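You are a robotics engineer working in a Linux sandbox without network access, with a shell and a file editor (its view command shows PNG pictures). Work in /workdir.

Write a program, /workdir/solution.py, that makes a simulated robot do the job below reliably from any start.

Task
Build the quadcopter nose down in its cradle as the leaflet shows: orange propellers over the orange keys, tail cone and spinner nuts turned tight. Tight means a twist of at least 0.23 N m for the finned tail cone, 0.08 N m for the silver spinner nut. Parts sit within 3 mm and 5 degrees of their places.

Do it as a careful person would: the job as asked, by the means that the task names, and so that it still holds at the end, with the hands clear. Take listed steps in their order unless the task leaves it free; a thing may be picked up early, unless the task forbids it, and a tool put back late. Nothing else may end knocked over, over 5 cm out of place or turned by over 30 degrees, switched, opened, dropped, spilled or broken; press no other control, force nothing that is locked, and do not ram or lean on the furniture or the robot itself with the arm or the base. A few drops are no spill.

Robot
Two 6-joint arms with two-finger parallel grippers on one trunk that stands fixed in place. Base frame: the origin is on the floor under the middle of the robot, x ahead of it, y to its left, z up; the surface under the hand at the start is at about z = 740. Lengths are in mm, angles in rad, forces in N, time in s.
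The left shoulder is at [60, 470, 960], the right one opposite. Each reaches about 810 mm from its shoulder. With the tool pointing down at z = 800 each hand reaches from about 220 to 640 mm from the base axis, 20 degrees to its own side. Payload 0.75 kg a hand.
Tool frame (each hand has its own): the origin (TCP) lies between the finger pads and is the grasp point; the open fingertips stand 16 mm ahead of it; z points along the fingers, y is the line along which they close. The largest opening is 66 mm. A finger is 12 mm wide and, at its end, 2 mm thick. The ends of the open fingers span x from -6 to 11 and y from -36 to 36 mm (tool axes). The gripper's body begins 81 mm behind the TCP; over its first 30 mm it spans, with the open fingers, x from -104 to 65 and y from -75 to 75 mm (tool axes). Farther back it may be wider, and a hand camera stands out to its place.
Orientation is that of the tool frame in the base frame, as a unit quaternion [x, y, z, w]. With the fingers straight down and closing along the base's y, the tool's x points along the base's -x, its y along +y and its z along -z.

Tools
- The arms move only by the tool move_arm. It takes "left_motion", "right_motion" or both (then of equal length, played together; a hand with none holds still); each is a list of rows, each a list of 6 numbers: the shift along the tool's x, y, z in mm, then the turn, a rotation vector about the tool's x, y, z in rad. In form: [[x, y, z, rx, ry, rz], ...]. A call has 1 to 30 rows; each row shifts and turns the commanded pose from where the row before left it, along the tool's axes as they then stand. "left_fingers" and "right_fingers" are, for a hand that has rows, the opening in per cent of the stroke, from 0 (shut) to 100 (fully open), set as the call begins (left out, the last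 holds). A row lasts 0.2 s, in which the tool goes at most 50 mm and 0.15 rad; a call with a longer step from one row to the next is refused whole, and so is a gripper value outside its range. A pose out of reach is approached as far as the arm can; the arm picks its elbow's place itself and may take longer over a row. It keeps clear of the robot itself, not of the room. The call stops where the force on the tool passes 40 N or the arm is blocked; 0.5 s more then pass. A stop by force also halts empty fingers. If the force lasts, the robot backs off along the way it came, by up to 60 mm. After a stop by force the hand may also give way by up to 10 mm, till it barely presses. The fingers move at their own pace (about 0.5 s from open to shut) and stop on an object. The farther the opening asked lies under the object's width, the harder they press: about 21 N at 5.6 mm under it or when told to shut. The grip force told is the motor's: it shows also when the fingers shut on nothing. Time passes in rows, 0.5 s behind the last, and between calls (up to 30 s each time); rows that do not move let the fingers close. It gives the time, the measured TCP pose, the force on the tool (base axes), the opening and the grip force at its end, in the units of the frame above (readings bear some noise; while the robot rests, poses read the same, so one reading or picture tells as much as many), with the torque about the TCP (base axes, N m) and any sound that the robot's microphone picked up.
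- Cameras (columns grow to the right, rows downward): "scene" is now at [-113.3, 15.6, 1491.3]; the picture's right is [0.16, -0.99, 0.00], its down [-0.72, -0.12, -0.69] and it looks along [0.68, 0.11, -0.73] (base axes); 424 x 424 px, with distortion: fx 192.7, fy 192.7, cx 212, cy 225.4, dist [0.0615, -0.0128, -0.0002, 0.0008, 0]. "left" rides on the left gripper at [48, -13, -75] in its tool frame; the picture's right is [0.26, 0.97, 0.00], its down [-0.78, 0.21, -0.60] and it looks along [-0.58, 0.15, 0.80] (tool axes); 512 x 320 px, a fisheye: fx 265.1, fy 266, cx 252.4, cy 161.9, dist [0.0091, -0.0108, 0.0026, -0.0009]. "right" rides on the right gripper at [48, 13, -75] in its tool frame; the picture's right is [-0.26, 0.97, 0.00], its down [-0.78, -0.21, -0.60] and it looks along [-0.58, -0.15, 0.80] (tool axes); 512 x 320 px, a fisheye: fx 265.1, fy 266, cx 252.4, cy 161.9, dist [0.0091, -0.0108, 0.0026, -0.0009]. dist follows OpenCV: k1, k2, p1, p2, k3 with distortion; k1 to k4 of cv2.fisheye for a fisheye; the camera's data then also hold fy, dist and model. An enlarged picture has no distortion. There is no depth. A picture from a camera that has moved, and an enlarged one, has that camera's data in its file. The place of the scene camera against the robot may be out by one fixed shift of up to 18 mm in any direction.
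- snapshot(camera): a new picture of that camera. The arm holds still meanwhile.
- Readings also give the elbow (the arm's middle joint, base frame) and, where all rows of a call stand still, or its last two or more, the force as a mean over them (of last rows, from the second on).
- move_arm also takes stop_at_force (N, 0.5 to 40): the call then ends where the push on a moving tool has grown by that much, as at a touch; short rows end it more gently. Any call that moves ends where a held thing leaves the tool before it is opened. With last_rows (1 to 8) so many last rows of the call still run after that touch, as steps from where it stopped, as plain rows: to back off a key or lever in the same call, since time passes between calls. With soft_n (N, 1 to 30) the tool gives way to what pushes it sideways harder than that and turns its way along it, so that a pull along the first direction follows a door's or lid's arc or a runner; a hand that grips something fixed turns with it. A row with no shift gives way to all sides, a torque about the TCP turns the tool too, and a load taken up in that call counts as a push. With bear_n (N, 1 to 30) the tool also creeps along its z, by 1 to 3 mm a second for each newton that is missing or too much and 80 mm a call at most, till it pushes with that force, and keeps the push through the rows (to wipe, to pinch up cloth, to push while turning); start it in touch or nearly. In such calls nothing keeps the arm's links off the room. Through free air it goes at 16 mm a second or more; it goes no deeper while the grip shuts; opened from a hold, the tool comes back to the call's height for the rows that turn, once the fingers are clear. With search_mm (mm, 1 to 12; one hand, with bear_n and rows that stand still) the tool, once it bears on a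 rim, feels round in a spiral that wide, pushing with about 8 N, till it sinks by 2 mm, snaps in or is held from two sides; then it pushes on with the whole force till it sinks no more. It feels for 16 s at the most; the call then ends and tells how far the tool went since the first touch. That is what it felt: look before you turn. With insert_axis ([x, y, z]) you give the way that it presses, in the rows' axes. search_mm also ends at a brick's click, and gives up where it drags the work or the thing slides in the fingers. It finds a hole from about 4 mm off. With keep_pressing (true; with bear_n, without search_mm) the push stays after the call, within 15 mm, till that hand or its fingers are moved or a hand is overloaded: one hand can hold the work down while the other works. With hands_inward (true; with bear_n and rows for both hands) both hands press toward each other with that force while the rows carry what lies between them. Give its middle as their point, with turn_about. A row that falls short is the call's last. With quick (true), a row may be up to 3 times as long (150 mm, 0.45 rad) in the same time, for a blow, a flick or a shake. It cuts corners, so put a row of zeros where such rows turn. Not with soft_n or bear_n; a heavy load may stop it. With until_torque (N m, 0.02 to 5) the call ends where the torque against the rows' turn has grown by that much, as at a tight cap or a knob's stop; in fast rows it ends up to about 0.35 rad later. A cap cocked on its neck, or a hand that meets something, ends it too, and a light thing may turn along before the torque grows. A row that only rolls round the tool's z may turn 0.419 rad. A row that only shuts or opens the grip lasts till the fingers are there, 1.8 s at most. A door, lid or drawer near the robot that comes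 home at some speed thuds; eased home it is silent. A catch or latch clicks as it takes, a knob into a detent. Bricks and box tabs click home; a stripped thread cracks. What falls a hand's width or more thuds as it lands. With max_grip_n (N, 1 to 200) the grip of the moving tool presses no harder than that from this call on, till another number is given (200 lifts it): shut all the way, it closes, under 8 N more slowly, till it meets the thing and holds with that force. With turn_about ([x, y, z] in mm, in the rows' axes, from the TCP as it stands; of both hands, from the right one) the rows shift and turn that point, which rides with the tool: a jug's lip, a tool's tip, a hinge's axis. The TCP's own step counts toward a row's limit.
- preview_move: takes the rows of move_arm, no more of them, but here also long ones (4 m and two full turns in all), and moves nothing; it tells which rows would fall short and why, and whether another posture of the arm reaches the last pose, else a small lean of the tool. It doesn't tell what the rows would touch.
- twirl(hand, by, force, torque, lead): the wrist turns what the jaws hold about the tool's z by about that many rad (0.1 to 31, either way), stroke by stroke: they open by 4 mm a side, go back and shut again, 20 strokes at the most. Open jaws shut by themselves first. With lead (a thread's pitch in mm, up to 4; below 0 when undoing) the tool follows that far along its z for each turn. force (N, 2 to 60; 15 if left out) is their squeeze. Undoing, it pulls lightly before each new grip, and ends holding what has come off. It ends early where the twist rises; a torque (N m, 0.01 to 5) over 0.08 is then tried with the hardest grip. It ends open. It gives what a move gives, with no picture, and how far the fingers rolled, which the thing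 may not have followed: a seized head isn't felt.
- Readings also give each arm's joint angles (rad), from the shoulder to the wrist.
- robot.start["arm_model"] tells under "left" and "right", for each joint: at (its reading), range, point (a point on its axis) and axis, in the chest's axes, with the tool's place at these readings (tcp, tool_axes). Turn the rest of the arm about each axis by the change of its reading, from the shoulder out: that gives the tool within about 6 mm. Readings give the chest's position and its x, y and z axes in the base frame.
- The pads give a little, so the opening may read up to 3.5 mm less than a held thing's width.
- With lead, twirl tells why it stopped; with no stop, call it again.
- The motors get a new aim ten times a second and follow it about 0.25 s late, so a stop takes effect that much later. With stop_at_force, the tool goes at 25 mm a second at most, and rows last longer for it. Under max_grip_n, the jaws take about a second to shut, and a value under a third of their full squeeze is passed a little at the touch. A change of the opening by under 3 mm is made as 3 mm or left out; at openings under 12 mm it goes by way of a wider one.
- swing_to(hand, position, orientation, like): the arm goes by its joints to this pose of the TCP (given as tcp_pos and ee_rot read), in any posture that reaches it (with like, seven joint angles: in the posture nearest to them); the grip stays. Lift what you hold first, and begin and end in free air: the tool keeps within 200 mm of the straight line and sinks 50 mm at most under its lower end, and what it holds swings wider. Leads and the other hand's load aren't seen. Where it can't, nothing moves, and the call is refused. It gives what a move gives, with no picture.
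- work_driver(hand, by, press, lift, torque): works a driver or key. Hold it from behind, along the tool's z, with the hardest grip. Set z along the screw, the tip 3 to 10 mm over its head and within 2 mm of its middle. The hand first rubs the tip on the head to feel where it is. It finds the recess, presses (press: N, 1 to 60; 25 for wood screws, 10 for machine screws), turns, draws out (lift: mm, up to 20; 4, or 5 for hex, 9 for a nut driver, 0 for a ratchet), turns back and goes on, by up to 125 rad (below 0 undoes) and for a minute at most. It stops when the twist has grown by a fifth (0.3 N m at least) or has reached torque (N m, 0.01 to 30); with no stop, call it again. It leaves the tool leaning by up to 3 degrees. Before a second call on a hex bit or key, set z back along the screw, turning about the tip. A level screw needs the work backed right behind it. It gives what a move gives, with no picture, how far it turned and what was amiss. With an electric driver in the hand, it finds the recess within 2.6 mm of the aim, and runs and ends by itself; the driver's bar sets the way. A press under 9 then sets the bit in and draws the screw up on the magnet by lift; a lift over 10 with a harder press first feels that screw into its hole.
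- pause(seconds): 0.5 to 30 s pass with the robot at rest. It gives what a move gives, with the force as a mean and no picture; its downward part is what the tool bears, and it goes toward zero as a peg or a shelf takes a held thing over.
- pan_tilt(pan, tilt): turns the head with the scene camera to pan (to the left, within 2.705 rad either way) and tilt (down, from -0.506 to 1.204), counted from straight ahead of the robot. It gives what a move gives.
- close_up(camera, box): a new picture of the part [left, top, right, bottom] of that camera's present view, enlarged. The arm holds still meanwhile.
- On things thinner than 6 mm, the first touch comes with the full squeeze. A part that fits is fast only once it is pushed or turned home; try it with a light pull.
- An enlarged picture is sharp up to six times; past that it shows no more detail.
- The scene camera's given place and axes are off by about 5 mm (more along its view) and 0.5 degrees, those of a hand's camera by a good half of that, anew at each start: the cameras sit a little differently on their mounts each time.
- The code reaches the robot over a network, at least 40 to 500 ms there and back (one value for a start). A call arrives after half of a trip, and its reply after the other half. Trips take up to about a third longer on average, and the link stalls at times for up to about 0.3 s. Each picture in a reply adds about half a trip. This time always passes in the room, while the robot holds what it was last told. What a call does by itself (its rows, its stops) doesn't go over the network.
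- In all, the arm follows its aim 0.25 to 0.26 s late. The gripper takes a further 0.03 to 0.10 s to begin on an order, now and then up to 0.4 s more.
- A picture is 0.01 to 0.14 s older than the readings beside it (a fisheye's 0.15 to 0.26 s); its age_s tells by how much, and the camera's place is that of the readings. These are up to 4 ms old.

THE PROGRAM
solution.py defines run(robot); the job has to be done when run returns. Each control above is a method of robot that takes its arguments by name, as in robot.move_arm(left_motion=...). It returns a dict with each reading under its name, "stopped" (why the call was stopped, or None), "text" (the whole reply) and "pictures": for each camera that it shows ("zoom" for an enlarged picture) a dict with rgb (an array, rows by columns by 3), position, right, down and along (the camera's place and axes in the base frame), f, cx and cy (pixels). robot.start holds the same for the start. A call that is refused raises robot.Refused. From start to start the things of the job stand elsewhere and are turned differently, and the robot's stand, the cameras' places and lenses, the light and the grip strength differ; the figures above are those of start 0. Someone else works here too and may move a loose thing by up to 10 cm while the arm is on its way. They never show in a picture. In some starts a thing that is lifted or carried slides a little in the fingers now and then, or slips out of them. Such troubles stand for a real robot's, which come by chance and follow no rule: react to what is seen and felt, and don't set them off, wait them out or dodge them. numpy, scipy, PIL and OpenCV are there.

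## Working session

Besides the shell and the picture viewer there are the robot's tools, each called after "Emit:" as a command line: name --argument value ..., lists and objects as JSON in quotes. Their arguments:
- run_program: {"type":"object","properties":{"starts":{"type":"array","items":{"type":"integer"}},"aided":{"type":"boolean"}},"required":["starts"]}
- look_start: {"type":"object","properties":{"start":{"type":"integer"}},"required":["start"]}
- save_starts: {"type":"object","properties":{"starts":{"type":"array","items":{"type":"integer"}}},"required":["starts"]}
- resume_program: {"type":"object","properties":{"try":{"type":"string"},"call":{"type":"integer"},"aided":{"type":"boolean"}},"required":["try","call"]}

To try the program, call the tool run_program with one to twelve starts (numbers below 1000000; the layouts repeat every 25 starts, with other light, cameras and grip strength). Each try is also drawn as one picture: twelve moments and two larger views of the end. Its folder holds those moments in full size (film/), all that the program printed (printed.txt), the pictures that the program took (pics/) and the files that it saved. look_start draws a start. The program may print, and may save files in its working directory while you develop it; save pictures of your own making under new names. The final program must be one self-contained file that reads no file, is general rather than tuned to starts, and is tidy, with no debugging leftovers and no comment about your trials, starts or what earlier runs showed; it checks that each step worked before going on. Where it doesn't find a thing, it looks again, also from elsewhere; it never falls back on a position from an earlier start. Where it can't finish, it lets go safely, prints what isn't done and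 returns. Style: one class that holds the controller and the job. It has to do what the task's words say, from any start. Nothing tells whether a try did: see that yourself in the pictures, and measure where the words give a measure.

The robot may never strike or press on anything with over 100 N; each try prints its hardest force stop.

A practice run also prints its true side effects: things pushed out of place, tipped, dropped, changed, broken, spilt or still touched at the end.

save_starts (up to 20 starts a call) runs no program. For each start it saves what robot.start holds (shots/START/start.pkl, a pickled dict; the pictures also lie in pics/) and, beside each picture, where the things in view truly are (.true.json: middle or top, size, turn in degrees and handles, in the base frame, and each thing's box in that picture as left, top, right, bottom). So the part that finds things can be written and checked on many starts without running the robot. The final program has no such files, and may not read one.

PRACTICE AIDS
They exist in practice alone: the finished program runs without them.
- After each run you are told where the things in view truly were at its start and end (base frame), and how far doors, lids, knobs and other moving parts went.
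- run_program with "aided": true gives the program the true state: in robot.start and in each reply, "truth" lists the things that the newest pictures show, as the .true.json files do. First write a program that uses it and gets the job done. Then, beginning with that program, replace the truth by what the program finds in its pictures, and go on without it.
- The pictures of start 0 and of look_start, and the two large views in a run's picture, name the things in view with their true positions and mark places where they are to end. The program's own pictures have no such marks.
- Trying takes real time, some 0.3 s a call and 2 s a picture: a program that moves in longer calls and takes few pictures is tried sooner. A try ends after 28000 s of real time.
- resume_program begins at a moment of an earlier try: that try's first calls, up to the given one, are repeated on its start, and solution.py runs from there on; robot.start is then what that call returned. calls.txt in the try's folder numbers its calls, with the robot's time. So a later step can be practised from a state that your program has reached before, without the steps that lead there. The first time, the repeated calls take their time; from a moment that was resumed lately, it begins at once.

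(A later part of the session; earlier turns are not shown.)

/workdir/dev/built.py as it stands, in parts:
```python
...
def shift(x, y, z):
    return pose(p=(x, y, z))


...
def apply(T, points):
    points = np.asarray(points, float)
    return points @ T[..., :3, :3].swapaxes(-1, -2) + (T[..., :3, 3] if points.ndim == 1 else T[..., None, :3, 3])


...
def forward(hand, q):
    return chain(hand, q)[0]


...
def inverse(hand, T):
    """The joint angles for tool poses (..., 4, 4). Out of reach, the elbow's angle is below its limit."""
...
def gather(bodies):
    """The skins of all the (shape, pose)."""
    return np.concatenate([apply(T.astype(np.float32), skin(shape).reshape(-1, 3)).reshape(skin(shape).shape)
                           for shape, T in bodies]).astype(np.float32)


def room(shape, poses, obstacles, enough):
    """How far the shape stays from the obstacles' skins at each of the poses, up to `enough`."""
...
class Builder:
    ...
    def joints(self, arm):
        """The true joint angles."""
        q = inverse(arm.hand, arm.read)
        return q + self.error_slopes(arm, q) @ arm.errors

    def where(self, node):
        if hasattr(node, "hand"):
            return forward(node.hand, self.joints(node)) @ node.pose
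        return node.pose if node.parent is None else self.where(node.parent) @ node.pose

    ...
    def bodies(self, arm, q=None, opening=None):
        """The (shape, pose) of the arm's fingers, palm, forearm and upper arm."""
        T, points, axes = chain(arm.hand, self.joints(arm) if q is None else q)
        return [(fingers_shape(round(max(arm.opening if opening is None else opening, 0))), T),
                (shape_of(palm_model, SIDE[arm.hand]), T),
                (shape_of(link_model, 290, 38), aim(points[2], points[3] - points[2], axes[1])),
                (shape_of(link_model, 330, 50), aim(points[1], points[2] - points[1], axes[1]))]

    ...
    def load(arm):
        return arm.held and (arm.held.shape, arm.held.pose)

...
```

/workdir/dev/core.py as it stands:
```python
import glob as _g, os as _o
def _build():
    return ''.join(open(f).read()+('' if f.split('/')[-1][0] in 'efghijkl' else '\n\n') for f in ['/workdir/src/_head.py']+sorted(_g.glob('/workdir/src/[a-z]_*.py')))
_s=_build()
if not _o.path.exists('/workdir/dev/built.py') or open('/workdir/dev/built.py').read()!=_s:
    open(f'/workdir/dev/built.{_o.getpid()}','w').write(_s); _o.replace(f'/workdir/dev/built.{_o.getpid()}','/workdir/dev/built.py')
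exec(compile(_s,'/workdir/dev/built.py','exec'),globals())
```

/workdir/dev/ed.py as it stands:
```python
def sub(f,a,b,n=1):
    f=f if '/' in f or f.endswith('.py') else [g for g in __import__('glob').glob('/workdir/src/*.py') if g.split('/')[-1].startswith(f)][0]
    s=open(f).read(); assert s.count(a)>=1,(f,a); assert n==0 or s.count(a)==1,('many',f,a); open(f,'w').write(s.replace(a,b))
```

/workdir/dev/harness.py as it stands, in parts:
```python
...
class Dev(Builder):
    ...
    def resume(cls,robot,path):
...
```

View /workdir/v/a.png

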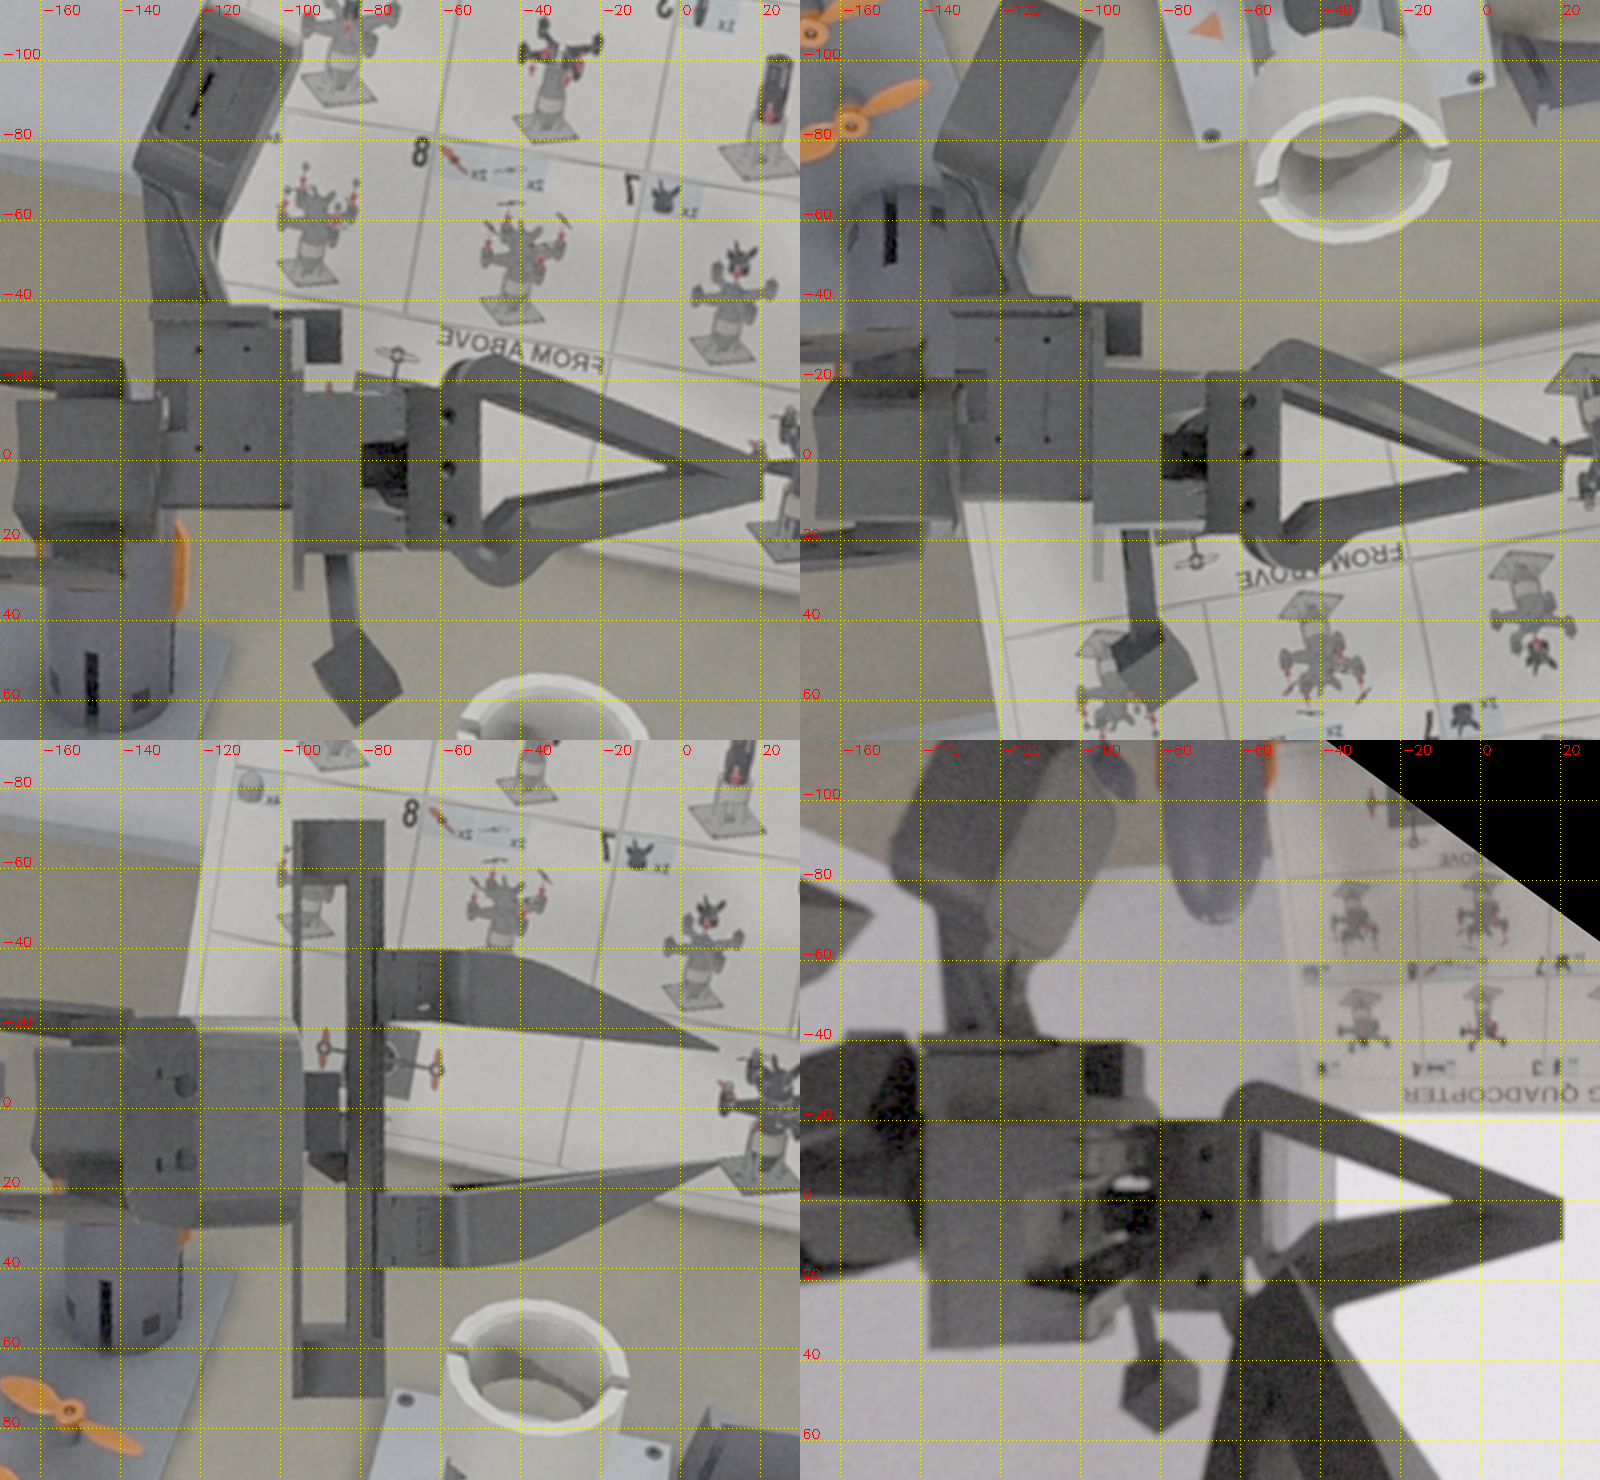

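```bash
cd /workdir/dev; export OPENBLAS_NUM_THREADS=1; python3 - <<'E'
from harness import *
M=pickle.load(open('../runs/047_start23/moves.pkl','rb'))
b=Dev.resume(None,'../runs/047_start23/ck_t1.pkl'); print(b.arms[0].leads*1000)
ix=[i for i,m in enumerate(M) if m['held']=='pack' and m['hand']=='left']
for i in ix[:22]:
    m=M[i]; z=lambda k:forward('left',m[k])[:3,3]
    print(i,m['rows'],'from',z('q0'),'want',z('want'),'cmd-want',z('cmd')-z('want'),'got-want',z('q')-z('want'),'dq',(m['want']-m['q0'])*1000,'miss',(m['q']-m['want'])*1000)
E
grep -n "c53[0-9]\]\|c54[0-9]\]" ../runs/047_start23/log.txt | grep -v oriented | cut -c1-130
```

```text
[[ -2.1   -5.69 -22.49  -4.24   0.62  -2.51]
 [  7.13  18.53  -1.51   1.16   8.94   8.29]]
148 6 from [286.9  57.6 801.3] want [288.53  58.68 851.68] cmd-want [  3.13 -10.7   19.89] got-want [-1.23  1.02 -1.28] dq [  0.   -97.5  -31.65  35.57 125.02 -48.77] miss [-0.24 -3.01  9.64  3.05 -9.24  0.66]
149 18 from [287.25  59.24 850.78] want [ 493.32   98.3  1007.26] cmd-want [ 3.13 -0.45 13.15] got-want [-0.02  1.    1.24] dq [ -364.47   265.8  -1003.74    58.09   718.11  -149.86] miss [-3.15 -2.25 -1.27  5.85  3.46 -9.33]
152 2 from [ 494.6   99.9 1008.4] want [493.41  97.09 999.97] cmd-want [-1.85 -2.45 20.33] got-want [-0.41  1.31  0.83] dq [  7.4   -2.9   35.13  -7.56 -30.77   5.96] miss [-2.01 -4.69  4.94  2.88  1.06 -1.58]
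153 3 from [ 492.89   98.14 1000.01] want [493.34  97.27 992.87] cmd-want [-1.47 -3.05 20.1 ] got-want [-0.04  1.03 -4.77] dq [  2.01  -4.77  33.91  -5.11 -31.75   7.27] miss [-0.78  0.41 14.8  -1.38 -8.34 -1.59]
154 3 from [493.3  98.3 988.1] want [493.25  97.4  999.82] cmd-want [ 0.35 -4.57 12.99] got-want [-0.95  0.1  -4.02] dq [  0.76   4.43 -46.94   1.78  35.18  -3.41] miss [-0.79 -0.99 13.64  5.54 -7.08  0.73]
155 2 from [492.3  97.5 995.8] want [493.33  97.33 992.83] cmd-want [-0.79 -2.43 22.15] got-want [-0.63  1.07 -2.03] dq [  0.75  -4.14  19.13  -5.94 -20.07   4.36] miss [ 0.01 -3.68 13.29 -1.55 -5.28 -0.16]
156 2 from [492.7  98.4 990.8] want [493.25  97.43 999.81] cmd-want [ 1.21 -3.61 14.08] got-want [-1.05  0.47 -3.51] dq [ -0.01   8.62 -45.66   1.96  32.23  -4.88] miss [ -0.54  -4.55  18.81   3.78 -10.11   1.58]
157 2 from [492.2  97.9 996.3] want [493.33  97.36 992.82] cmd-want [-0.21 -2.16 17.56] got-want [-0.83  0.74  0.38] dq [  0.51  -0.52  13.84  -4.19 -16.99   3.5 ] miss [-0.3  -1.77  1.23  1.49  4.28 -3.5 ]
158 2 from [492.5  98.1 993.2] want [493.24  97.45 999.8 ] cmd-want [ 1.66 -3.31 14.74] got-want [-0.54  0.55 -0.7 ] dq [  0.31   6.74 -33.65  -1.09  22.7   -1.54] miss [-0.77 -2.12  5.43  2.4  -0.82  0.2 ]
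159 3 from [492.7  98.  999.1] want [493.33  97.38 992.81] cmd-want [-0.14 -1.79 22.04] got-want [-0.63  1.02  0.09] dq [  0.74  -2.94  27.21  -2.81 -26.27   4.87] miss [-0.44 -3.96  6.56  0.05 -0.15 -2.52]
160 2 from [492.72  98.44 961.57] want [492.77  97.99 963.41] cmd-want [ 4.52 -2.66 14.42] got-want [ 0.43  0.91 11.09] dq [ -1.88   5.73 -18.15   8.03  15.39 -14.3 ] miss [ -2.24  -2.22 -33.2    3.29  32.42  -6.98]
161 3 from [494.43  97.62 967.64] want [493.71  97.55 969.76] cmd-want [ 1.45 -5.76 14.63] got-want [ 0.79  1.15 20.14] dq [  1.61  14.18 -33.94  -0.12  35.26  -2.13] miss [ -1.72  -2.38 -61.84  -0.21  54.89 -17.02]
162 2 from [494.45  97.22 982.46] want [493.76  97.64 984.51] cmd-want [ 1.76 -4.36 14.46] got-want [ 0.44  0.56 29.29] dq [  0.36   9.69 -25.57   0.88  27.15   6.36] miss [   0.19   16.45 -126.81   -3.22  100.09  -22.73]
163 1 from [494.43  97.03 974.97] want [493.79  97.47 976.98] cmd-want [-1.59 -2.41 21.52] got-want [-1.19  2.33 35.52] dq [ 0.76 -5.06  2.78 -1.36  1.17 -6.49] miss [   0.73   16.13 -147.77   -4.21  131.68  -34.7 ]
165 14 from [ 492.    99.5 1014.2] want [ 270.15  445.34 1119.99] cmd-want [ 1.12  1.37 43.69] got-want [ 0.25  1.56 38.41] dq [ -528.51 -1317.49  1257.33   126.02    17.25  -520.55] miss [  -0.43   34.36 -153.05   -9.65  112.86  -18.99]
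166 14 from [ 270.14  446.69 1158.41] want [ 493.3    97.85 1006.98] cmd-want [ 1.43 -4.87 14.74] got-want [ 0.3  -1.25  2.32] dq [  528.72  1287.08 -1086.91  -114.75  -152.55   556.17] miss [  1.15   4.41 -15.42  -0.11   6.57  -2.56]
168 3 from [ 494.1   96.1 1009.4] want [494.61  97.48 999.37] cmd-want [ 1.91  1.76 21.34] got-want [-0.21 -0.68 -3.47] dq [ -2.4   -8.15  48.15   0.17 -34.01   2.85] miss [ 1.55  1.73  8.55 -1.46 -7.55  8.21]
169 2 from [494.43  96.9  996.19] want [494.41  97.46 992.28] cmd-want [ 0.98  0.42 22.69] got-want [ 0.59 -0.36 -1.98] dq [ -0.15  -8.08  28.26  -1.83 -21.47  -2.11] miss [-0.59  5.21 -3.12  0.82 -0.24  1.55]
170 2 from [495.   97.1 990.3] want [494.31  97.57 999.25] cmd-want [ 0.93 -2.05 18.74] got-want [ 0.69  0.53 -0.65] dq [  0.58   0.05 -29.87  -0.42  27.53  -6.56] miss [-0.7  -0.99  4.58 -2.5  -4.41  4.83]
171 3 from [495.   98.1 998.6] want [494.38  97.5  992.26] cmd-want [-0.88 -1.23 23.05] got-want [ 0.02 -0.4  -1.06] dq [  0.68  -4.45  28.81   2.18 -23.01   0.26] miss [ 0.56  0.67  2.43 -0.38 -3.23 -2.86]
397:[670s cpu71 c531]    lower left 15.0 lag 10.2
398:[670s cpu71 c532]   fit 250 left pack q0.88 n298 d0.8/0.1 r0.7
400:[670s cpu72 c533]   fit 251 left fuselage q0.78 n312 d0.3/0.3 r0.3
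401:[670s cpu72 c534]   fit 252 right pack q0.84 n235 d0.0/1.2 r0.2
403:[670s cpu72 c535]   fit 253 right fuselage q0.81 n334 d0.3/-0.4 r0.0
404:[670s cpu72 c535] sunk pack [ 0.53 -0.29 44.73] rot [-0.41  0.01  0.51] [5.8, -5.8, -1.2] 28.9
405:[675s cpu72 c539]    lower left 21.6 lag 10.5
406:[675s cpu72 c540]   fit 254 left pack q0.88 n330 d0.3/0.3 r0.1
408:[675s cpu72 c541]   fit 255 left fuselage q0.78 n371 d0.9/0.2 r0.3
409:[675s cpu72 c542]   fit 256 right pack q0.88 n253 d0.5/1.4 r0.1
411:[675s cpu72 c543]   fit 257 right fuselage q0.85 n283 d0.1/-0.3 r0.1
412:[675s cpu72 c543] sunk pack [-0.5  -1.31 50.71] rot [-0.6   0.65 -0.15] [0.3, -0.8, 0.8] 28.9
413:[680s cpu72 c547]    lower left 36.0 lag 10.2
414:[680s cpu72 c548]   fit 258 left pack q0.87 n391 d0.3/0.1 r0.4
416:[680s cpu72 c549]   fit 259 left fuselage q0.80 n343 d0.1/0.1 r0.1
```

```bash
cd /workdir; grep -rh "joints allow" runs/*/printed.txt runs/*/log.txt | cut -c1-330 | sort | uniq -c | sort -rn | head -4; grep -h TEXT runs/04[4-7]*/log.txt | cut -d']' -f2- | sed 's/[0-9.]\+/N/g' | cut -c1-200 | sort | uniq -c | sort -rn | head -20
```

```text
      2 left joints allow a turn about the tool's z of: [3.316, -2.618]
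      1 right joints allow a turn about the tool's z of: [2.443, -3.491]
      1 right joints allow a turn about the tool's z of: [2.094, -3.84]
      1 left joints allow a turn about the tool's z of: [3.84, -2.094]
    327     TEXT stops so far: N, the hardest at N N
      2     TEXT stopped in row N (left hand): the held thing left the tool; the commanded pose is now the measured one
      2     TEXT right hand out of reach, approached as far as the arm can: row N (row N: the arm would meet the other arm; short by N mm and N rad)
      1     TEXT stops so far: N, the hardest at N N | stopped in row N (right hand): the force on the tool passed its limit at N N (the readings are from after the stop); the commanded pose is now the measur
      1     TEXT stopped in row N (right hand): the held thing left the tool; the commanded pose is now the measured one
      1     TEXT left hand out of reach, approached as far as the arm can: row N (row N: joint N at its end (N is at the shoulder); short by N mm and N rad)
      1     TEXT heard: thud, thud, thud | stopped in row N (right hand): the held thing left the tool; the commanded pose is now the measured one
      1     TEXT heard: thud | stopped in row N (right hand): the held thing left the tool; the commanded pose is now the measured one
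```

```bash
cd /workdir/dev; export OPENBLAS_NUM_THREADS=1; python3 - <<'E'
from harness import *
M=pickle.load(open('../runs/047_start20/moves.pkl','rb'))
ix=[i for i,m in enumerate(M) if m['held']=='pack']
for i in ix[5:24]:
    m=M[i]; z=lambda k:forward(m['hand'],m[k])[:3,3]
    print(i,m['rows'],'from z',z('q0')[2].round(1),'want',z('want')[2].round(1),'got-want',z('q')-z('want'))
b=Dev.resume(None,'../runs/047_start23/ck_t1.pkl'); L,R=b.arms
print(b.where(L)[:3,3],b.where(R)[:3,3],b.where(R)[:3,:3].T, b.joints(R))
for dz in (0,-20,-40,-50):
    q=inverse('left',shift(0,0,dz)@b.where(L))
    print(dz,[[round(room(s1,T1[None],gather([(s2,T2)]),80)[0]) for s2,T2 in b.bodies(R)] for s1,T1 in b.bodies(L,q)])
E
grep -h "out of reach" -B3 -A3 ../runs/04[4-7]*/log.txt | grep -v "  fit" | cut -c1-230
```

```text
152 2 from z 974.4 want 969.4 got-want [ 0.32 -0.14 -0.82]
153 2 from z 932.6 want 934.6 got-want [-0.62 -0.07 -2.66]
154 1 from z 933.3 want 935.3 got-want [-0.69 -0.43 -3.16]
155 2 from z 936.6 want 938.6 got-want [-0.94 -0.6  -0.7 ]
156 2 from z 933.3 want 935.4 got-want [-0.59 -0.09 -3.04]
157 6 from z 932.4 want 982.1 got-want [ 0.03  0.37 -8.01]
159 20 from z 975.0 want 1119.6 got-want [-5.   -3.11  3.77]
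160 20 from z 1123.4 want 984.3 got-want [0.84 1.27 1.25]
164 2 from z 984.1 want 976.5 got-want [ 0.26  1.11 -5.61]
165 2 from z 972.0 want 969.8 got-want [-0.3   0.89 -1.75]
166 2 from z 968.0 want 976.7 got-want [ 1.05 -1.87 -7.11]
167 3 from z 969.6 want 969.7 got-want [ 1.97 -0.3   1.55]
168 2 from z 971.3 want 976.7 got-want [-0.29  0.43  2.79]
169 4 from z 979.5 want 969.7 got-want [0.21 0.5  3.25]
170 1 from z 973.0 want 976.7 got-want [ 0.05 -0.56  0.29]
171 3 from z 977.0 want 969.7 got-want [-0.43 -0.1  -0.84]
172 3 from z 962.3 want 976.7 got-want [-0.01  0.92  2.46]
173 6 from z 982.2 want 969.7 got-want [0.27 0.06 3.95]
174 4 from z 953.4 want 955.5 got-want [ 0.49  0.57 -2.51]
[ 496.4    97.49 1010.61] [373.45  86.8  988.07] [[-0.6  -0.06 -0.8 ]
 [-0.13  0.99  0.02]
 [ 0.79  0.12 -0.6 ]] [ 1.29  0.8   0.84 -0.9   1.19  1.38]
0 [[80, 80, 80, 80], [68, 71, 80, 80], [80, 40, 80, 80], [80, 80, 80, 80]]
-20 [[78, 80, 80, 80], [58, 66, 80, 80], [80, 35, 80, 80], [80, 80, 80, 80]]
-40 [[68, 80, 80, 80], [48, 60, 80, 80], [80, 29, 80, 80], [80, 80, 80, 80]]
-50 [[65, 80, 80, 80], [43, 58, 80, 80], [78, 26, 80, 80], [80, 80, 80, 80]]
[1213s cpu117 c975] pick_for nut [7.23 0.19] [0.2  2.48] [7.59  inf]
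[1220s cpu117 c980]    TEXT left hand out of reach, approached as far as the arm can: row 3 (row 3: joint 2 at its end (1 is at the shoulder); short by 5.0 mm and 0.0 rad)
[1227s cpu117 c987] grip nut width 16 15.0 [ 0.06 -0.56 -0.28 -1.22 -1.21  0.52]
[1229s cpu118 c989] fetch left 0.2689564330049643 False
--
[267s cpu39 c175]    TEXT right hand out of reach, approached as far as the arm can: row 20 (row 20: the arm would meet the other arm; short by 7.0 mm and 0.0 rad)
[270s cpu40 c179]    TEXT right hand out of reach, approached as far as the arm can: row 1 (row 1: the arm would meet the other arm; short by 4.0 mm and 0.017 rad)
```

```bash
cd /workdir/dev; export OPENBLAS_NUM_THREADS=1; python3 - <<'E'
from ed import sub
sub('c_parts',"""    blocks = [box((-20, 24), 52, (-106, -76)), box((-24, 28), 76, (-110, -81)), box((-44, 24), 26, (-150, -106)),
              box(30, 36, (-215, -150)), lens, box((20, 52), (13 * side - 4, 13 * side + 4), (-96, -84)),
              np.vstack([box((-44, -44), 23, (-146, -112)), box((-106, -70), 23, (-142, -102))])]
""","""    rail = np.vstack([box((-22, 25), 76, (-106, -81)), box((-41, 33), 12, (-104, -98)), box((-41, -41), 12, (-104, -85))])
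    bracket = np.array([(x, y, z) for x, z in ((-41, -113), (-102, -99), (-112, -122), (-72, -143), (-41, -141)) for y in (23, -23)])
    blocks = [box((-20, 24), 52, (-106, -76)), rail, box((-41, 24), 26, (-150, -99)), box(30, 36, (-215, -150)),
              lens, box((20, 52), (13 * side - 4, 13 * side + 4), (-96, -84)), bracket]
""")
E
grep -l "would meet" ../runs/04[4-7]*/log.txt; python3 - <<'E'
from harness import *
M=pickle.load(open('../runs/047_start23/moves.pkl','rb'))
b=Dev.resume(None,'../runs/047_start23/ck_t1.pkl'); L,R=b.arms
qR=inverse('right',R.command); print((qR-b.joints(R))*1000, R.command[:3,3]-b.where(R)[:3,3])
m=M[160]; 
for dz in (10,0,-10,-20):
    q=inverse('left',shift(0,0,dz)@forward('left',m['cmd']))
    print(dz,forward('left',q)[:3,3],[[round(room(s1,T1[None],gather([(s2,T2)]),80)[0]) for s2,T2 in b.bodies(R,qR)] for s1,T1 in b.bodies(L,q)])
E
grep -v "  fit\|oriented" ../runs/047_start23/log.txt | awk '/c641\]/{p=1} p' | cut -c1-150 | head -50
```

```text
../runs/047_start23/log.txt
[-19.38  -6.32 -33.03  65.74  42.53 -36.07] [ 3.82 -8.51  4.79]
10 [497.29  95.32 987.82] [[66, 80, 80, 80], [43, 38, 80, 80], [76, 12, 80, 80], [80, 80, 80, 80]]
0 [497.29  95.32 977.82] [[62, 80, 80, 80], [40, 34, 80, 80], [70, 9, 80, 80], [80, 80, 80, 80]]
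-10 [497.29  95.32 967.82] [[58, 80, 80, 80], [35, 31, 80, 80], [64, 6, 80, 80], [80, 80, 80, 80]]
-20 [497.29  95.32 957.82] [[55, 80, 80, 80], [30, 27, 80, 80], [58, 3, 80, 80], [80, 80, 80, 80]]
[760s cpu78 c641] fetch right 0.9372374172914216 False
[776s cpu79 c653] lined controller [-0.84 -0.54 30.65] rot [0.64 0.4  0.44] [-4.9, -3.7, -0.5] 27.0
[779s cpu80 c661]    land controller [ 0.41 -1.51 13.13] rot [-0.03 -0.14  0.25] [1.1, 1.1, 1.3] 27.0
[781s cpu80 c663]    land controller [-0.48 -0.49 13.78] rot [0.14 0.25 0.25] [-0.1, 1.0, 1.5] 27.0
[786s cpu80 c667]    lower left 3.8 lag 6.6
[786s cpu80 c673] sunk controller [-0.62  1.23  6.5 ] rot [ 0.47  0.43 -0.14] [0.2, -1.5, 7.9] 27.0
[793s cpu82 c688]    land controller [ 0.48  0.77 14.72] rot [0.1  0.11 0.05] [0.8, 0.8, 2.4] 27.0
[796s cpu82 c690]    land controller [ 0.13  0.16 16.26] rot [0.31 0.32 0.13] [3.5, 3.5, 0.7] 27.0
[801s cpu82 c695]    lower left 3.6 lag 8.6
[801s cpu82 c701] sunk controller [-0.13  1.11  6.86] rot [1.12 0.47 0.16] [3.9, 0.8, 6.4] 27.0
[808s cpu84 c716]    land controller [ 0.78  0.55 15.36] rot [ 0.22 -0.05 -0.33] [6.0, 4.5, -0.9] 27.0
[810s cpu84 c718]    land controller [ 1.44 -1.29  7.2 ] rot [-0.34 -0.51 -0.16] [-1.1, -0.7, -0.6] 27.0
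[813s cpu84 c720]    land controller [-0.46 -0.25 16.34] rot [0.1  0.08 0.23] [3.0, 2.0, -0.9] 27.0
[818s cpu84 c725]    lower left 3.7 lag 8.5
[818s cpu84 c731] sunk controller [-0.61  0.75  7.14] rot [ 1.08  0.47 -0.03] [5.5, 2.6, 4.6] 27.0
[825s cpu86 c746]    land controller [ 0.05 -0.04 13.84] rot [-0.15  0.06 -0.02] [0.0, 0.4, 1.1] 27.0
[827s cpu86 c748]    land controller [-1.25  2.21 20.66] rot [ 0.81  0.76 -0.11] [-0.8, -0.2, 0.7] 27.0
[829s cpu86 c750]    land controller [-0.    0.27 11.82] rot [ 0.01 -0.09  0.26] [-2.0, -1.8, -0.7] 27.0
[831s cpu86 c752]    land controller [ 0.62  0.42 11.06] rot [-0.11 -0.2  -0.12] [-1.5, -1.4, 0.7] 27.0
[835s cpu86 c756]    lower left 3.3 lag 7.4
[835s cpu86 c762] sunk controller [-0.1   1.28  6.29] rot [ 0.75  0.22 -0.04] [-1.1, -1.9, 7.0] 27.0
[843s cpu87 c777]    land controller [-0.29  0.03 15.1 ] rot [0.25 0.26 0.08] [2.5, 1.8, 0.9] 27.0
[847s cpu87 c781]    lower left 4.2 lag 8.0
[847s cpu88 c787] sunk controller [-0.2   1.16  7.26] rot [1.07 0.79 0.2 ] [-1.3, -2.4, 4.6] 27.0
[854s cpu89 c802]    land controller [ 0.63  0.39 12.85] rot [ 0.25 -0.2  -0.24] [6.3, 5.1, -1.0] 27.0
[856s cpu89 c804]    land controller [ 0.14 -0.42 15.75] rot [ 0.29  0.04 -0.01] [-5.1, -5.0, -0.3] 27.0
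[858s cpu89 c806]    lower left 9.9 lag 7.8
[858s cpu90 c812] sunk controller [-0.88  1.69 10.61] rot [ 0.89  0.35 -0.04] [0.6, 0.7, 1.1] 27.0
[865s cpu91 c827]    land controller [ 0.96  0.03 11.16] rot [-0.1  -0.32 -0.12] [-4.8, -4.0, -0.8] 27.0
[867s cpu91 c829]    land controller [-0.18  0.53 15.54] rot [-0.03  0.04 -0.02] [0.5, 1.1, 0.3] 27.0
[872s cpu91 c834]    lower left 2.8 lag 7.9
[872s cpu92 c840] sunk controller [-0.85  1.33  5.87] rot [ 0.68  0.38 -0.01] [-0.3, -2.5, 8.3] 27.0
[880s cpu93 c855]    land controller [ 0.17 -0.16 14.27] rot [ 0.24  0.23 -0.06] [0.5, 0.1, 0.6] 27.0
[882s cpu93 c857]    land controller [-0.25 -0.26 15.21] rot [ 0.14  0.26 -0.11] [0.8, 0.5, 1.0] 27.0
[887s cpu93 c862]    lower left 2.9 lag 8.0
[887s cpu94 c868] sunk controller [-1.01  1.21  6.04] rot [ 0.71  0.68 -0.1 ] [2.0, -1.4, 11.3] 27.0
[895s cpu95 c883]    land controller [ 0.56 -0.58 10.21] rot [-0.11  0.12 -0.06] [1.6, 1.5, 0.0] 27.0
[897s cpu95 c885]    land controller [ 0.43 -0.21 12.86] rot [-0.06 -0.11  0.12] [-1.5, -1.2, -0.5] 27.0
[902s cpu95 c890]    lower left 3.4 lag 9.0
[902s cpu96 c896] sunk controller [0.27 1.23 6.76] rot [0.52 0.64 0.03] [1.7, 0.8, 9.1] 27.0
[910s cpu97 c911]    land controller [ 0.97 -1.09 14.22] rot [ 0.18 -0.06  0.01] [1.6, 1.5, -0.3] 27.0
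[914s cpu97 c915]    lower left 4.3 lag 7.2
[914s cpu98 c921] sunk controller [ 0.46 -0.13  7.19] rot [0.86 0.64 0.02] [3.9, 3.7, 1.4] 27.0
[916s cpu99 c928] SETBACK RuntimeError('the controller does not go in') enter:2257 < fit:2287 < install:2612 < install:80 < advance:2692
[916s cpu99 c928] CHECKPOINT t2 569 MB
[933s cpu99 c944] SEAT 14 controller [497.21  94.68 916.64]
[933s cpu99 c944] fetch right 0.8899974427391039 False
[956s cpu101 c963] lined controller [-2.46 -3.25 29.99] rot [0.44 0.01 0.51] [-2.3, -1.7, 0.1] 27.0
[960s cpu102 c971]    land controller [ 0.01 -1.09 11.74] rot [-0.27  0.02  0.05] [-5.9, -4.2, -0.1] 27.0
[962s cpu102 c973]    land controller [ 0.02 -0.74 14.31] rot [0.09 0.16 0.03] [0.7, 0.1, 0.9] 27.0
```

```bash
cd /workdir; cat src/l_job.py; grep -v "oriented" runs/047_start21/log.txt | grep -B22 -A12 "held thing left" | cut -c1-170 | head -60
```

```text
    # ---- the job

    def add_seat(self, kind, on, T):
        self.seats.append(SimpleNamespace(number=len(self.seats), kind=kind, on=on, pose=T, part=None, done=False))
        return self.seats[-1]

    def lay_out(self):
        """The seats of all parts, each on the one that bears it. The fuselage's keys lie along its x."""
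        body = self.add_seat("fuselage", None, shift(0, 0, 184.3))
        for k in range(4):
            wing = self.add_seat("wing", body, pose(rz(k * np.pi / 2)) @ shift(105.1, 0, 0))
            self.add_seat("white propeller" if k % 2 else "orange propeller", wing, shift(0, 0, 18.1))
            self.add_seat("nut", wing, shift(0, 0, 24.9))
        for kind, z in (("pack", -70), ("controller", -8), ("cone", 0)):
            self.add_seat(kind, body, shift(0, 0, z))

    def next_seat(self):
        """In the leaflet's order; within a step the farthest first, while nothing stands before it."""
        def rank(seat):
            spot = self.seat_pose(seat)[:3, 3]
            return STEPS[seat.kind], seat.part is None, -np.linalg.norm(spot - shoulder(self.nearest_arm(spot).hand))

        return min((seat for seat in self.seats if not seat.done), key=rank, default=None)

    def ghost(self, seat):
        return shape_of(*KINDS[seat.kind].model), self.seat_pose(seat)

    def prospects(self, thing, *seats):
        """The obstacles among which the part will lie when its step has come and those seats are taken, too."""
        step_number = STEPS[thing.kind]
        return self.obstacles(but=[thing, *(each for each in self.lying() if STEPS[each.kind] < step_number)],
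                              ghosts=[self.ghost(seat) for seat in self.seats
                                      if seat.part is None and (STEPS[seat.kind] < step_number or seat in seats)])

    def choose(self, seat):
        """The part for the seat: the one in hand, else the one that the growing craft would bar most."""
        parts = [thing for thing in self.named(seat.kind) if not thing.fitted]
        if not parts:
            raise Setback(f"no {seat.kind} is found")
        for thing in filter(self.holder, parts):
            return thing
        costs = np.array([self.pick_costs(thing, fine=0).min() for thing in parts])
        if np.isinf(costs.min()):
            return self.uncover(parts, seat)
        if seat.kind == "wing":
            wings = [each for each in self.seats if each.kind == "wing"]
            later = np.array([self.pick_costs(thing, self.prospects(thing, *wings)).min() for thing in parts])
            costs -= 2 * (later - costs.clip(0, 20)).clip(0, 5)
        return parts[(costs + self.rng.uniform(0, 0.1 + 1.5 * self.setbacks, len(parts))).argmin()]

    def uncover(self, parts, seat):
        """Moves away a neighbour that keeps the hands from one of the parts, and gives that part."""
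        for thing, neighbour in sorted(itertools.product(parts, self.lying()),
                                       key=lambda pair: np.linalg.norm(self.middle(pair[0]) - self.middle(pair[1])))[:10]:
            if (neighbour is not thing and np.isfinite(self.pick_costs(neighbour).min())
                    and np.isfinite(self.pick_costs(thing, self.obstacles(but=[thing, neighbour])).min())):
                self.move_aside(neighbour, self.prospects(neighbour, seat))
                return thing
        return self.rng.choice(parts)

    def clear_site(self, seat, chosen):
        """Moves away the parts that lie in the seat's way, or that no hand would get at under the craft."""
        shape, T = self.ghost(seat)
        for thing in self.lying():
            if thing is not chosen and thing.moves < 3:
                obstacles = self.prospects(thing, seat)
                later = self.pick_costs(thing, obstacles).min()
                in_way = room(shape, T[None], gather([(thing.shape, self.where(thing))]), 8)[0] < 8
                if in_way or later > 4 and later > self.pick_costs(thing, fine=0).min() + 2.5:
                    thing.moves += 1
                    self.move_aside(thing, obstacles)

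    def install(self, seat):
        for arm in self.arms:
            if arm.held and (arm.held.kind != seat.kind or seat.part):
                self.move_aside(arm.held, self.prospects(arm.held, seat))
        if seat.part is None:
            thing = self.choose(seat)
            if STEPS[seat.kind] <= STEPS["wing"] and not self.holder(thing):
                self.clear_site(seat, thing)
            self.fit(thing, seat)
        {"cone": self.screw_cone, "nut": self.screw_nut}.get(seat.kind, self.secure)(seat)
        seat.done = True

    def forget(self, thing):
        """Gives a part up for lost; it will be sought, first where it was."""
        self.hint = self.middle(thing)
        self.attach(thing, None)
        self.things.remove(thing)

    def note_loss(self, arm):
        """The hand has lost its part. If that was over its seat, it may be in it."""
        thing, seat = arm.held, self.next_seat()
        arm.held = None
        if seat and seat.kind == thing.kind and seat.part is None:
            stand = self.standing(thing, seat)
            if stand.off < 8 and stand.height < KINDS[seat.kind].stroke + KINDS[seat.kind].hover + 10:
                return self.take_seat(thing, seat)
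        self.forget(thing)

    def withdraw(self, arm):
        """Takes the hand out of whatever it was doing."""
        arm.way = []
        for _ in range(3 if arm.held else 1):
            if arm.held and arm.opening < arm.grip_width - 3:
                self.note_loss(arm)
            if arm.held is None and arm.squeeze > 5:
                self.set_fingers(arm, min(arm.opening + SPARE, STROKE))
            if self.clearance(arm, self.joints(arm)[None], self.obstacles(arm), 8, arm.opening, self.load(arm)) < 8:
                with contextlib.suppress(Setback):
                    self.lift(arm) if arm.held else self.back_off(arm, 30)

    def recover(self):
        """After a setback: clears the hands, and makes sure anew of where everything is."""
        arms = sorted(self.arms, key=lambda arm: arm.held is not None)
        for arm in arms:
            self.withdraw(arm)
        for arm in arms:
            self.park(arm)
        for arm in arms:
            if arm.held and self.check_hold(arm) is False and not self.look(arm.camera, arm.held, slack=9 * self.slip(arm)):
                if not self.look(self.scene, arm.held, slack=9 * self.slip(arm)) and arm.grip_width < 6:
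                    self.note_loss(arm)
        for thing in self.lying():
            if self.look(self.scene, thing, slack=spread(3, 6)) is False:
                thing.sure = False
        if any(map(self.missing, PARTS)):
            self.scan_table()
        self.take_stock()

    def look_over(self):
        """Sees that the parts on the outside are still in their seats; the others are to be done again."""
        for arm in self.arms:
            self.park(arm)
        for seat in self.seats:
            if seat.kind not in ("pack", "controller"):
                self.shaken(seat.part)
                if self.look(self.scene, seat.part) is False:
                    seat.done = self.gauge(seat).height < 2.5

    def attempt(self, task):
        """Does a task, anew after setbacks."""
        self.setbacks = 0
        while self.setbacks < 10 and self.patience:
            try:
                if self.setbacks and self.seats:
                    self.recover()
                return task()
            except (Setback, self.robot.Refused, ValueError) as error:
                print(f"Setback: {error}.")
                self.troubled(error)  # DEV
                self.setbacks, self.patience = self.setbacks + 1, self.patience - 1
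        raise Setback("too many setbacks")

    def troubled(self, error):   # DEV
        pass   # DEV

    def advance(self):
        if seat := self.next_seat():
            self.say('SEAT', seat.number, seat.kind, self.seat_pose(seat)[:3, 3])  # DEV
            self.install(seat)
        if self.next_seat() is None:
            self.look_over()

    def leave(self):
        """Puts down what the hands hold, and takes them clear."""
        for _, arm in itertools.product(range(3), self.arms):
            with contextlib.suppress(Setback, self.robot.Refused, ValueError):
                self.withdraw(arm)
                if arm.held:
                    self.move_aside(arm.held, self.obstacles(but=[arm.held]))
                self.park(arm)

    def build(self):
        try:
            self.attempt(self.get_ready)
            self.lay_out()
            for _ in range(3 * len(self.seats)):
                if self.next_seat():
                    self.attempt(self.advance)
        except Setback as error:
            print(f"Giving up: {error}.")
        self.leave()
        undone = [seat.kind for seat in self.seats if not seat.done] if self.seats else ["the whole craft"]
        print(f"Not done: {', '.join(undone)}." if undone else "The quadcopter is built.")


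def run(robot):
    Builder(robot).build()
[1203s cpu90 c795]   fit 421 left pack q0.83 n235 d0.6/0.6 r0.5
[1203s cpu90 c796]   fit 422 left fuselage q0.74 n399 d0.3/-0.6 r0.2
[1203s cpu90 c797]   fit 423 right pack q0.77 n237 d0.2/0.1 r0.2
[1203s cpu91 c798]   fit 424 right fuselage q0.66 n168 d0.2/0.2 r0.2
[1203s cpu91 c799]   fit 425 scene fuselage q0.92 n50 d0.1/0.7 r0.1
[1203s cpu91 c799] sunk pack [-0.49 -0.96 39.5 ] rot [-0.66  0.84 -0.15] [0.2, -0.4, 1.8] 28.8
[1212s cpu91 c802]    lower left 10.0 lag 9.5
[1212s cpu91 c803]   fit 426 left pack q0.81 n237 d0.5/0.8 r0.4
[1212s cpu91 c804]   fit 427 left fuselage q0.75 n392 d0.3/-0.5 r0.2
[1212s cpu91 c805]   fit 428 right pack q0.77 n238 d0.1/0.3 r0.2
[1212s cpu91 c806]   fit 429 right fuselage q0.65 n174 d0.4/0.3 r0.1
[1212s cpu91 c807]   fit 430 scene fuselage q0.92 n49 d0.1/0.6 r0.0
[1212s cpu91 c807] sunk pack [-0.61 -0.51 39.65] rot [-0.57  0.68 -0.21] [1.4, 1.1, 2.1] 28.8
[1220s cpu91 c810]    lower left 10.1 lag 9.7
[1220s cpu91 c811]   fit 431 left pack q0.82 n238 d0.3/0.6 r0.3
[1220s cpu91 c812]   fit 432 left fuselage q0.75 n393 d0.3/-0.6 r0.1
[1220s cpu92 c813]   fit 433 right pack q0.78 n233 d0.1/0.3 r0.2
[1220s cpu92 c814]   fit 434 right fuselage q0.66 n168 d0.1/0.2 r0.2
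[1220s cpu92 c815]   fit 435 scene fuselage q0.92 n49 d0.1/0.7 r0.0
[1220s cpu92 c815] sunk pack [-0.03 -0.75 39.67] rot [-0.72  0.62 -0.09] [3.3, 1.0, 3.8] 28.8
[1226s cpu92 c816] SETBACK RuntimeError('the pack jams') push_in:2273 < fit:2288 < install:2612 < install:80 < advance:2692
[1226s cpu92 c816] CHECKPOINT t5 552 MB
[1237s cpu92 c819]    TEXT heard: thud | stopped in row 17 (right hand): the held thing left the tool; the commanded pose is now the measured one
[1238s cpu92 c820] SETBACK RuntimeError('the right arm was stopped: stopped in row 17 (right hand): the held thing left the tool; the commanded pose is now the measured o
[1238s cpu92 c820] CHECKPOINT t6 552 MB
[1242s cpu92 c823]   fit 436 scene controller q0.80 n225 d0.6/-3.7 r0.1
[1242s cpu92 c824]   fit 437 scene cone q0.85 n257 d1.5/-4.4 r0.1
[1242s cpu92 c825]   fit 438 scene orange propeller q0.97 n89 d0.6/2.1 r0.1
[1242s cpu92 c826]   fit 439 scene orange propeller q0.98 n86 d0.6/2.5 r0.1
[1242s cpu92 c827]   fit 440 scene white propeller q0.98 n84 d0.4/1.4 r0.1
[1242s cpu92 c828]   fit 441 scene white propeller q0.99 n88 d0.4/1.0 r0.0
[1242s cpu92 c829]   fit 442 scene nut q0.72 n39 d0.6/-2.6 r0.2
[1242s cpu92 c830]   fit 443 scene nut q0.78 n40 d1.2/-5.0 r0.3
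[1242s cpu92 c831]   fit 444 scene nut q0.78 n46 d2.0/3.4 r0.7
[1242s cpu92 c832]   fit 445 scene nut q0.75 n41 d0.8/-1.7 r0.2
[1242s cpu95 c850]   scan 446 pack 0.81
```

```bash
cd /workdir/dev; export OPENBLAS_NUM_THREADS=1; python3 - <<'E'
from harness import *
for s,ts in ((20,range(2,8)),(21,range(3,7))):
  for t in ts:
    b=Dev.resume(None,f'../runs/047_start{s}/ck_t{t}.pkl'); arm=b.arms[1]; th=arm.held
    if th: print(s,t,b.now,'contact in pack',apply(inv(th.pose),arm.contact),'tool z in pack',inv(th.pose)[:3,2],'y',inv(th.pose)[:3,1],arm.opening,arm.squeeze,b.where(arm)[:3,3],b.where(arm)[:3,2])
E
sed -n '925,938p' ../runs/047_start20/calls.txt | tr '\n' ';'; grep "c92[2-9]\]\|c93.\]" ../runs/047_start20/log.txt | cut -c1-140;  sed -n '815,821p' ../runs/047_start21/calls.txt | tr '\n' ';'; grep -v "oriented\|  fit" ../runs/047_start21/log.txt | awk '/c850\]/{p=1} p' | head -24 | cut -c1-150
```

```text
20 2 717.3 contact in pack [ 1.81  0.   49.67] tool z in pack [ 0.87  0.   -0.5 ] y [-0. -1. -0.] 29.0 23.5 [490.09  96.61 943.47] [-0.01  0.87 -0.5 ]
20 3 811.6 contact in pack [ 2.26  0.15 49.69] tool z in pack [ 0.88  0.   -0.48] y [ 0. -1.  0.] 29.0 22.8 [490.74  99.45 954.86] [-0.03  0.87 -0.49]
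20 4 880.8 contact in pack [ 2.38  0.29 50.16] tool z in pack [ 0.88  0.   -0.47] y [ 0.   -1.    0.01] 29.0 23.4 [491.11  99.06 965.38] [-0.01  0.88 -0.48]
20 5 941.1 contact in pack [ 2.39  0.23 50.49] tool z in pack [ 0.86  0.   -0.5 ] y [ 0.01 -1.    0.  ] 29.0 22.8 [489.77  97.19 943.98] [-0.02  0.86 -0.5 ]
20 6 971.9 contact in pack [ 2.42  0.25 50.77] tool z in pack [ 0.82  0.   -0.57] y [ 0.01 -1.   -0.  ] 29.0 23.0 [488.91  99.89 997.45] [-0.02  0.86 -0.5 ]
20 7 989.6 contact in pack [ 2.23  0.13 52.35] tool z in pack [ 0.81  0.   -0.58] y [ 0. -1.  0.] 0.0 16.9 [ 319.87 -160.82 1052.57] [-0.05  0.67 -0.74]
21 3 1023.2 contact in pack [ 0.74 -0.05 56.24] tool z in pack [-0.01 -0.92 -0.38] y [-1.    0.01  0.  ] 28.8 33.0 [546.28  40.42 963.93] [-0.01  0.92 -0.38]
21 4 1117.5 contact in pack [ 0.82 -0.31 59.77] tool z in pack [ 0.   -0.91 -0.42] y [-1. -0. -0.] 28.8 32.7 [542.86  38.69 954.  ] [-0.02  0.92 -0.4 ]
21 5 1226.1 contact in pack [ 0.84 -0.43 59.94] tool z in pack [ 0.   -0.91 -0.42] y [-1. -0. -0.] 28.8 33.0 [542.01  37.86 954.58] [-0.01  0.92 -0.4 ]
21 6 1238.2 contact in pack [ 0.84 -0.43 59.94] tool z in pack [ 0.   -0.91 -0.42] y [-1. -0. -0.] 0.0 25.6 [ 318.21 -381.46 1135.14] [ 0.24  0.15 -0.96]
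925 980.6 s close_up;926 981.0 s close_up;927 981.3 s close_up;928 981.5 s close_up;929 981.8 s close_up;930 982.1 s close_up;931 982.3 s close_up;932 982.6 s close_up;933 982.9 s close_up;934 983.1 s close_up;935 983.4 s close_up;936 988.7 s move_arm;937 989.6 s swing_to;[972s cpu101 c922]   fit 527 left fuselage q0.83 n351 d0.7/0.1 r0.3
[972s cpu101 c922] lined pack [ 6.59  1.26 90.39] rot [ 0.01 -4.38 -0.34] [-2.5, -2.5, 0.0] 29.0
[972s cpu101 c922] SETBACK RuntimeError('the right arm does not reach') slide:1796 < land:2226 < enter:2249 < fit:2287 < install:2612 < inst
[972s cpu101 c922] CHECKPOINT t6 551 MB
[980s cpu101 c925]   fit 528 right pack q0.78 n337 d0.1/1.8 r1.2
[980s cpu101 c925]    oriented pack True
[980s cpu101 c926]   fit 529 scene controller q0.80 n270 d0.5/1.2 r0.2
[980s cpu101 c927]   fit 530 scene cone q0.85 n280 d0.1/-0.3 r0.1
[980s cpu101 c928]   fit 531 scene orange propeller q0.97 n86 d0.2/1.9 r0.1
[980s cpu101 c929]   fit 532 scene orange propeller q0.97 n91 d0.2/2.0 r0.0
[980s cpu101 c930]   fit 533 scene white propeller q0.98 n83 d0.2/0.6 r0.1
[980s cpu101 c931]   fit 534 scene white propeller q0.98 n80 d0.1/0.5 r0.0
[980s cpu101 c932]   fit 535 scene nut q0.79 n40 d2.2/9.9 r0.1
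[980s cpu101 c933]   fit 536 scene nut q0.83 n37 d2.0/13.3 r0.1
[980s cpu102 c934]   fit 537 scene nut q0.79 n34 d1.2/5.0 r0.2
[980s cpu102 c935]   fit 538 scene nut q0.70 n30 d1.1/6.9 r0.1
[980s cpu102 c935] SEAT 13 pack [487.77 106.01 853.39]
[980s cpu102 c935] fetch right inf False
[980s cpu104 c935]   swap 16.281788826021174 relay 2.8823759212765117
[989s cpu104 c936]    TEXT heard: thud, thud, thud | stopped in row 10 (right hand): the held thing left the tool; the commanded pose is now
[990s cpu104 c937] SETBACK RuntimeError('the right arm was stopped: stopped in row 10 (right hand): the held thing left the tool; the comman
[990s cpu104 c937] CHECKPOINT t7 584 MB
[990s cpu104 c937] CHECKPOINT fail 584 MB
815 1224.2 s close_up;816 1226.1 s move_arm;817 1228.3 s move_arm;818 1232.4 s move_arm;819 1237.0 s move_arm;820 1238.2 s swing_to;821 1239.6 s move_arm;[1242s cpu95 c850]   scan 446 pack 0.81
[1268s cpu95 c852] SEAT 13 pack [542.62  50.92 854.65]
[1271s cpu95 c854] pick_for pack [ inf 0.42] [0.31 1.33] [ inf 3.56]
[1283s cpu96 c862] grip pack width 30.4 28.8 [ 0.55  0.15 -0.02  0.79 -0.27  0.28]
[1285s cpu96 c864] fetch right 1.9416142637130027 False
[1300s cpu97 c874] lined pack [-1.49 -4.33 76.59] rot [ 1.26  0.43 -0.39] [5.6, 2.7, -1.4] 28.8
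[1310s cpu97 c882]    land pack [ 0.16 -2.2  72.84] rot [ 0.07  0.14 -0.17] [7.4, 5.5, -1.1] 28.8
[1313s cpu97 c884]    land pack [ 0.39 -0.15 73.52] rot [ 0.02  0.1  -0.06] [7.2, 5.0, -1.7] 28.8
[1317s cpu97 c887]    lower left -2.2 lag 0.0
[1317s cpu98 c893] sunk pack [ 0.11  0.49 62.57] rot [-0.18 -0.02  0.02] [9.0, 5.6, -1.9] 28.8
[1329s cpu98 c897]    lower left 14.8 lag 8.9
[1329s cpu98 c903] sunk pack [-0.05  0.04 48.63] rot [-0.85 -0.43  0.14] [4.3, 4.1, -0.8] 28.8
[1339s cpu99 c906]    lower left 15.0 lag 7.0
[1339s cpu99 c912] sunk pack [ 0.84 -0.64 47.62] rot [-1.38 -0.7   0.08] [-0.2, -0.5, 2.5] 28.8
[1352s cpu99 c917]    lower left 4.7 lag 6.7
[1352s cpu100 c923] sunk pack [ 0.9  -0.71 38.74] rot [-0.91 -0.32  0.3 ] [2.6, 0.0, 8.1] 28.8
[1362s cpu100 c927]    lower left 4.8 lag 7.2
[1362s cpu100 c933] sunk pack [ 0.99 -0.7  38.86] rot [-0.66 -0.28  0.15] [2.1, -0.1, 5.9] 28.8
[1369s cpu100 c934] SETBACK RuntimeError('the pack jams') push_in:2273 < fit:2288 < install:2612 < install:80 < advance:2692
[1369s cpu100 c934] CHECKPOINT t7 552 MB
[1373s cpu100 c936]    TEXT stops so far: 1, the hardest at 40 N | stopped in row 11 (right hand): the force on the tool passed its limit at 40 N (the
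[1374s cpu100 c937]    TEXT stops so far: 1, the hardest at 40 N
[1377s cpu100 c938]    TEXT stops so far: 1, the hardest at 40 N
[1380s cpu100 c939]    TEXT stops so far: 1, the hardest at 40 N
```

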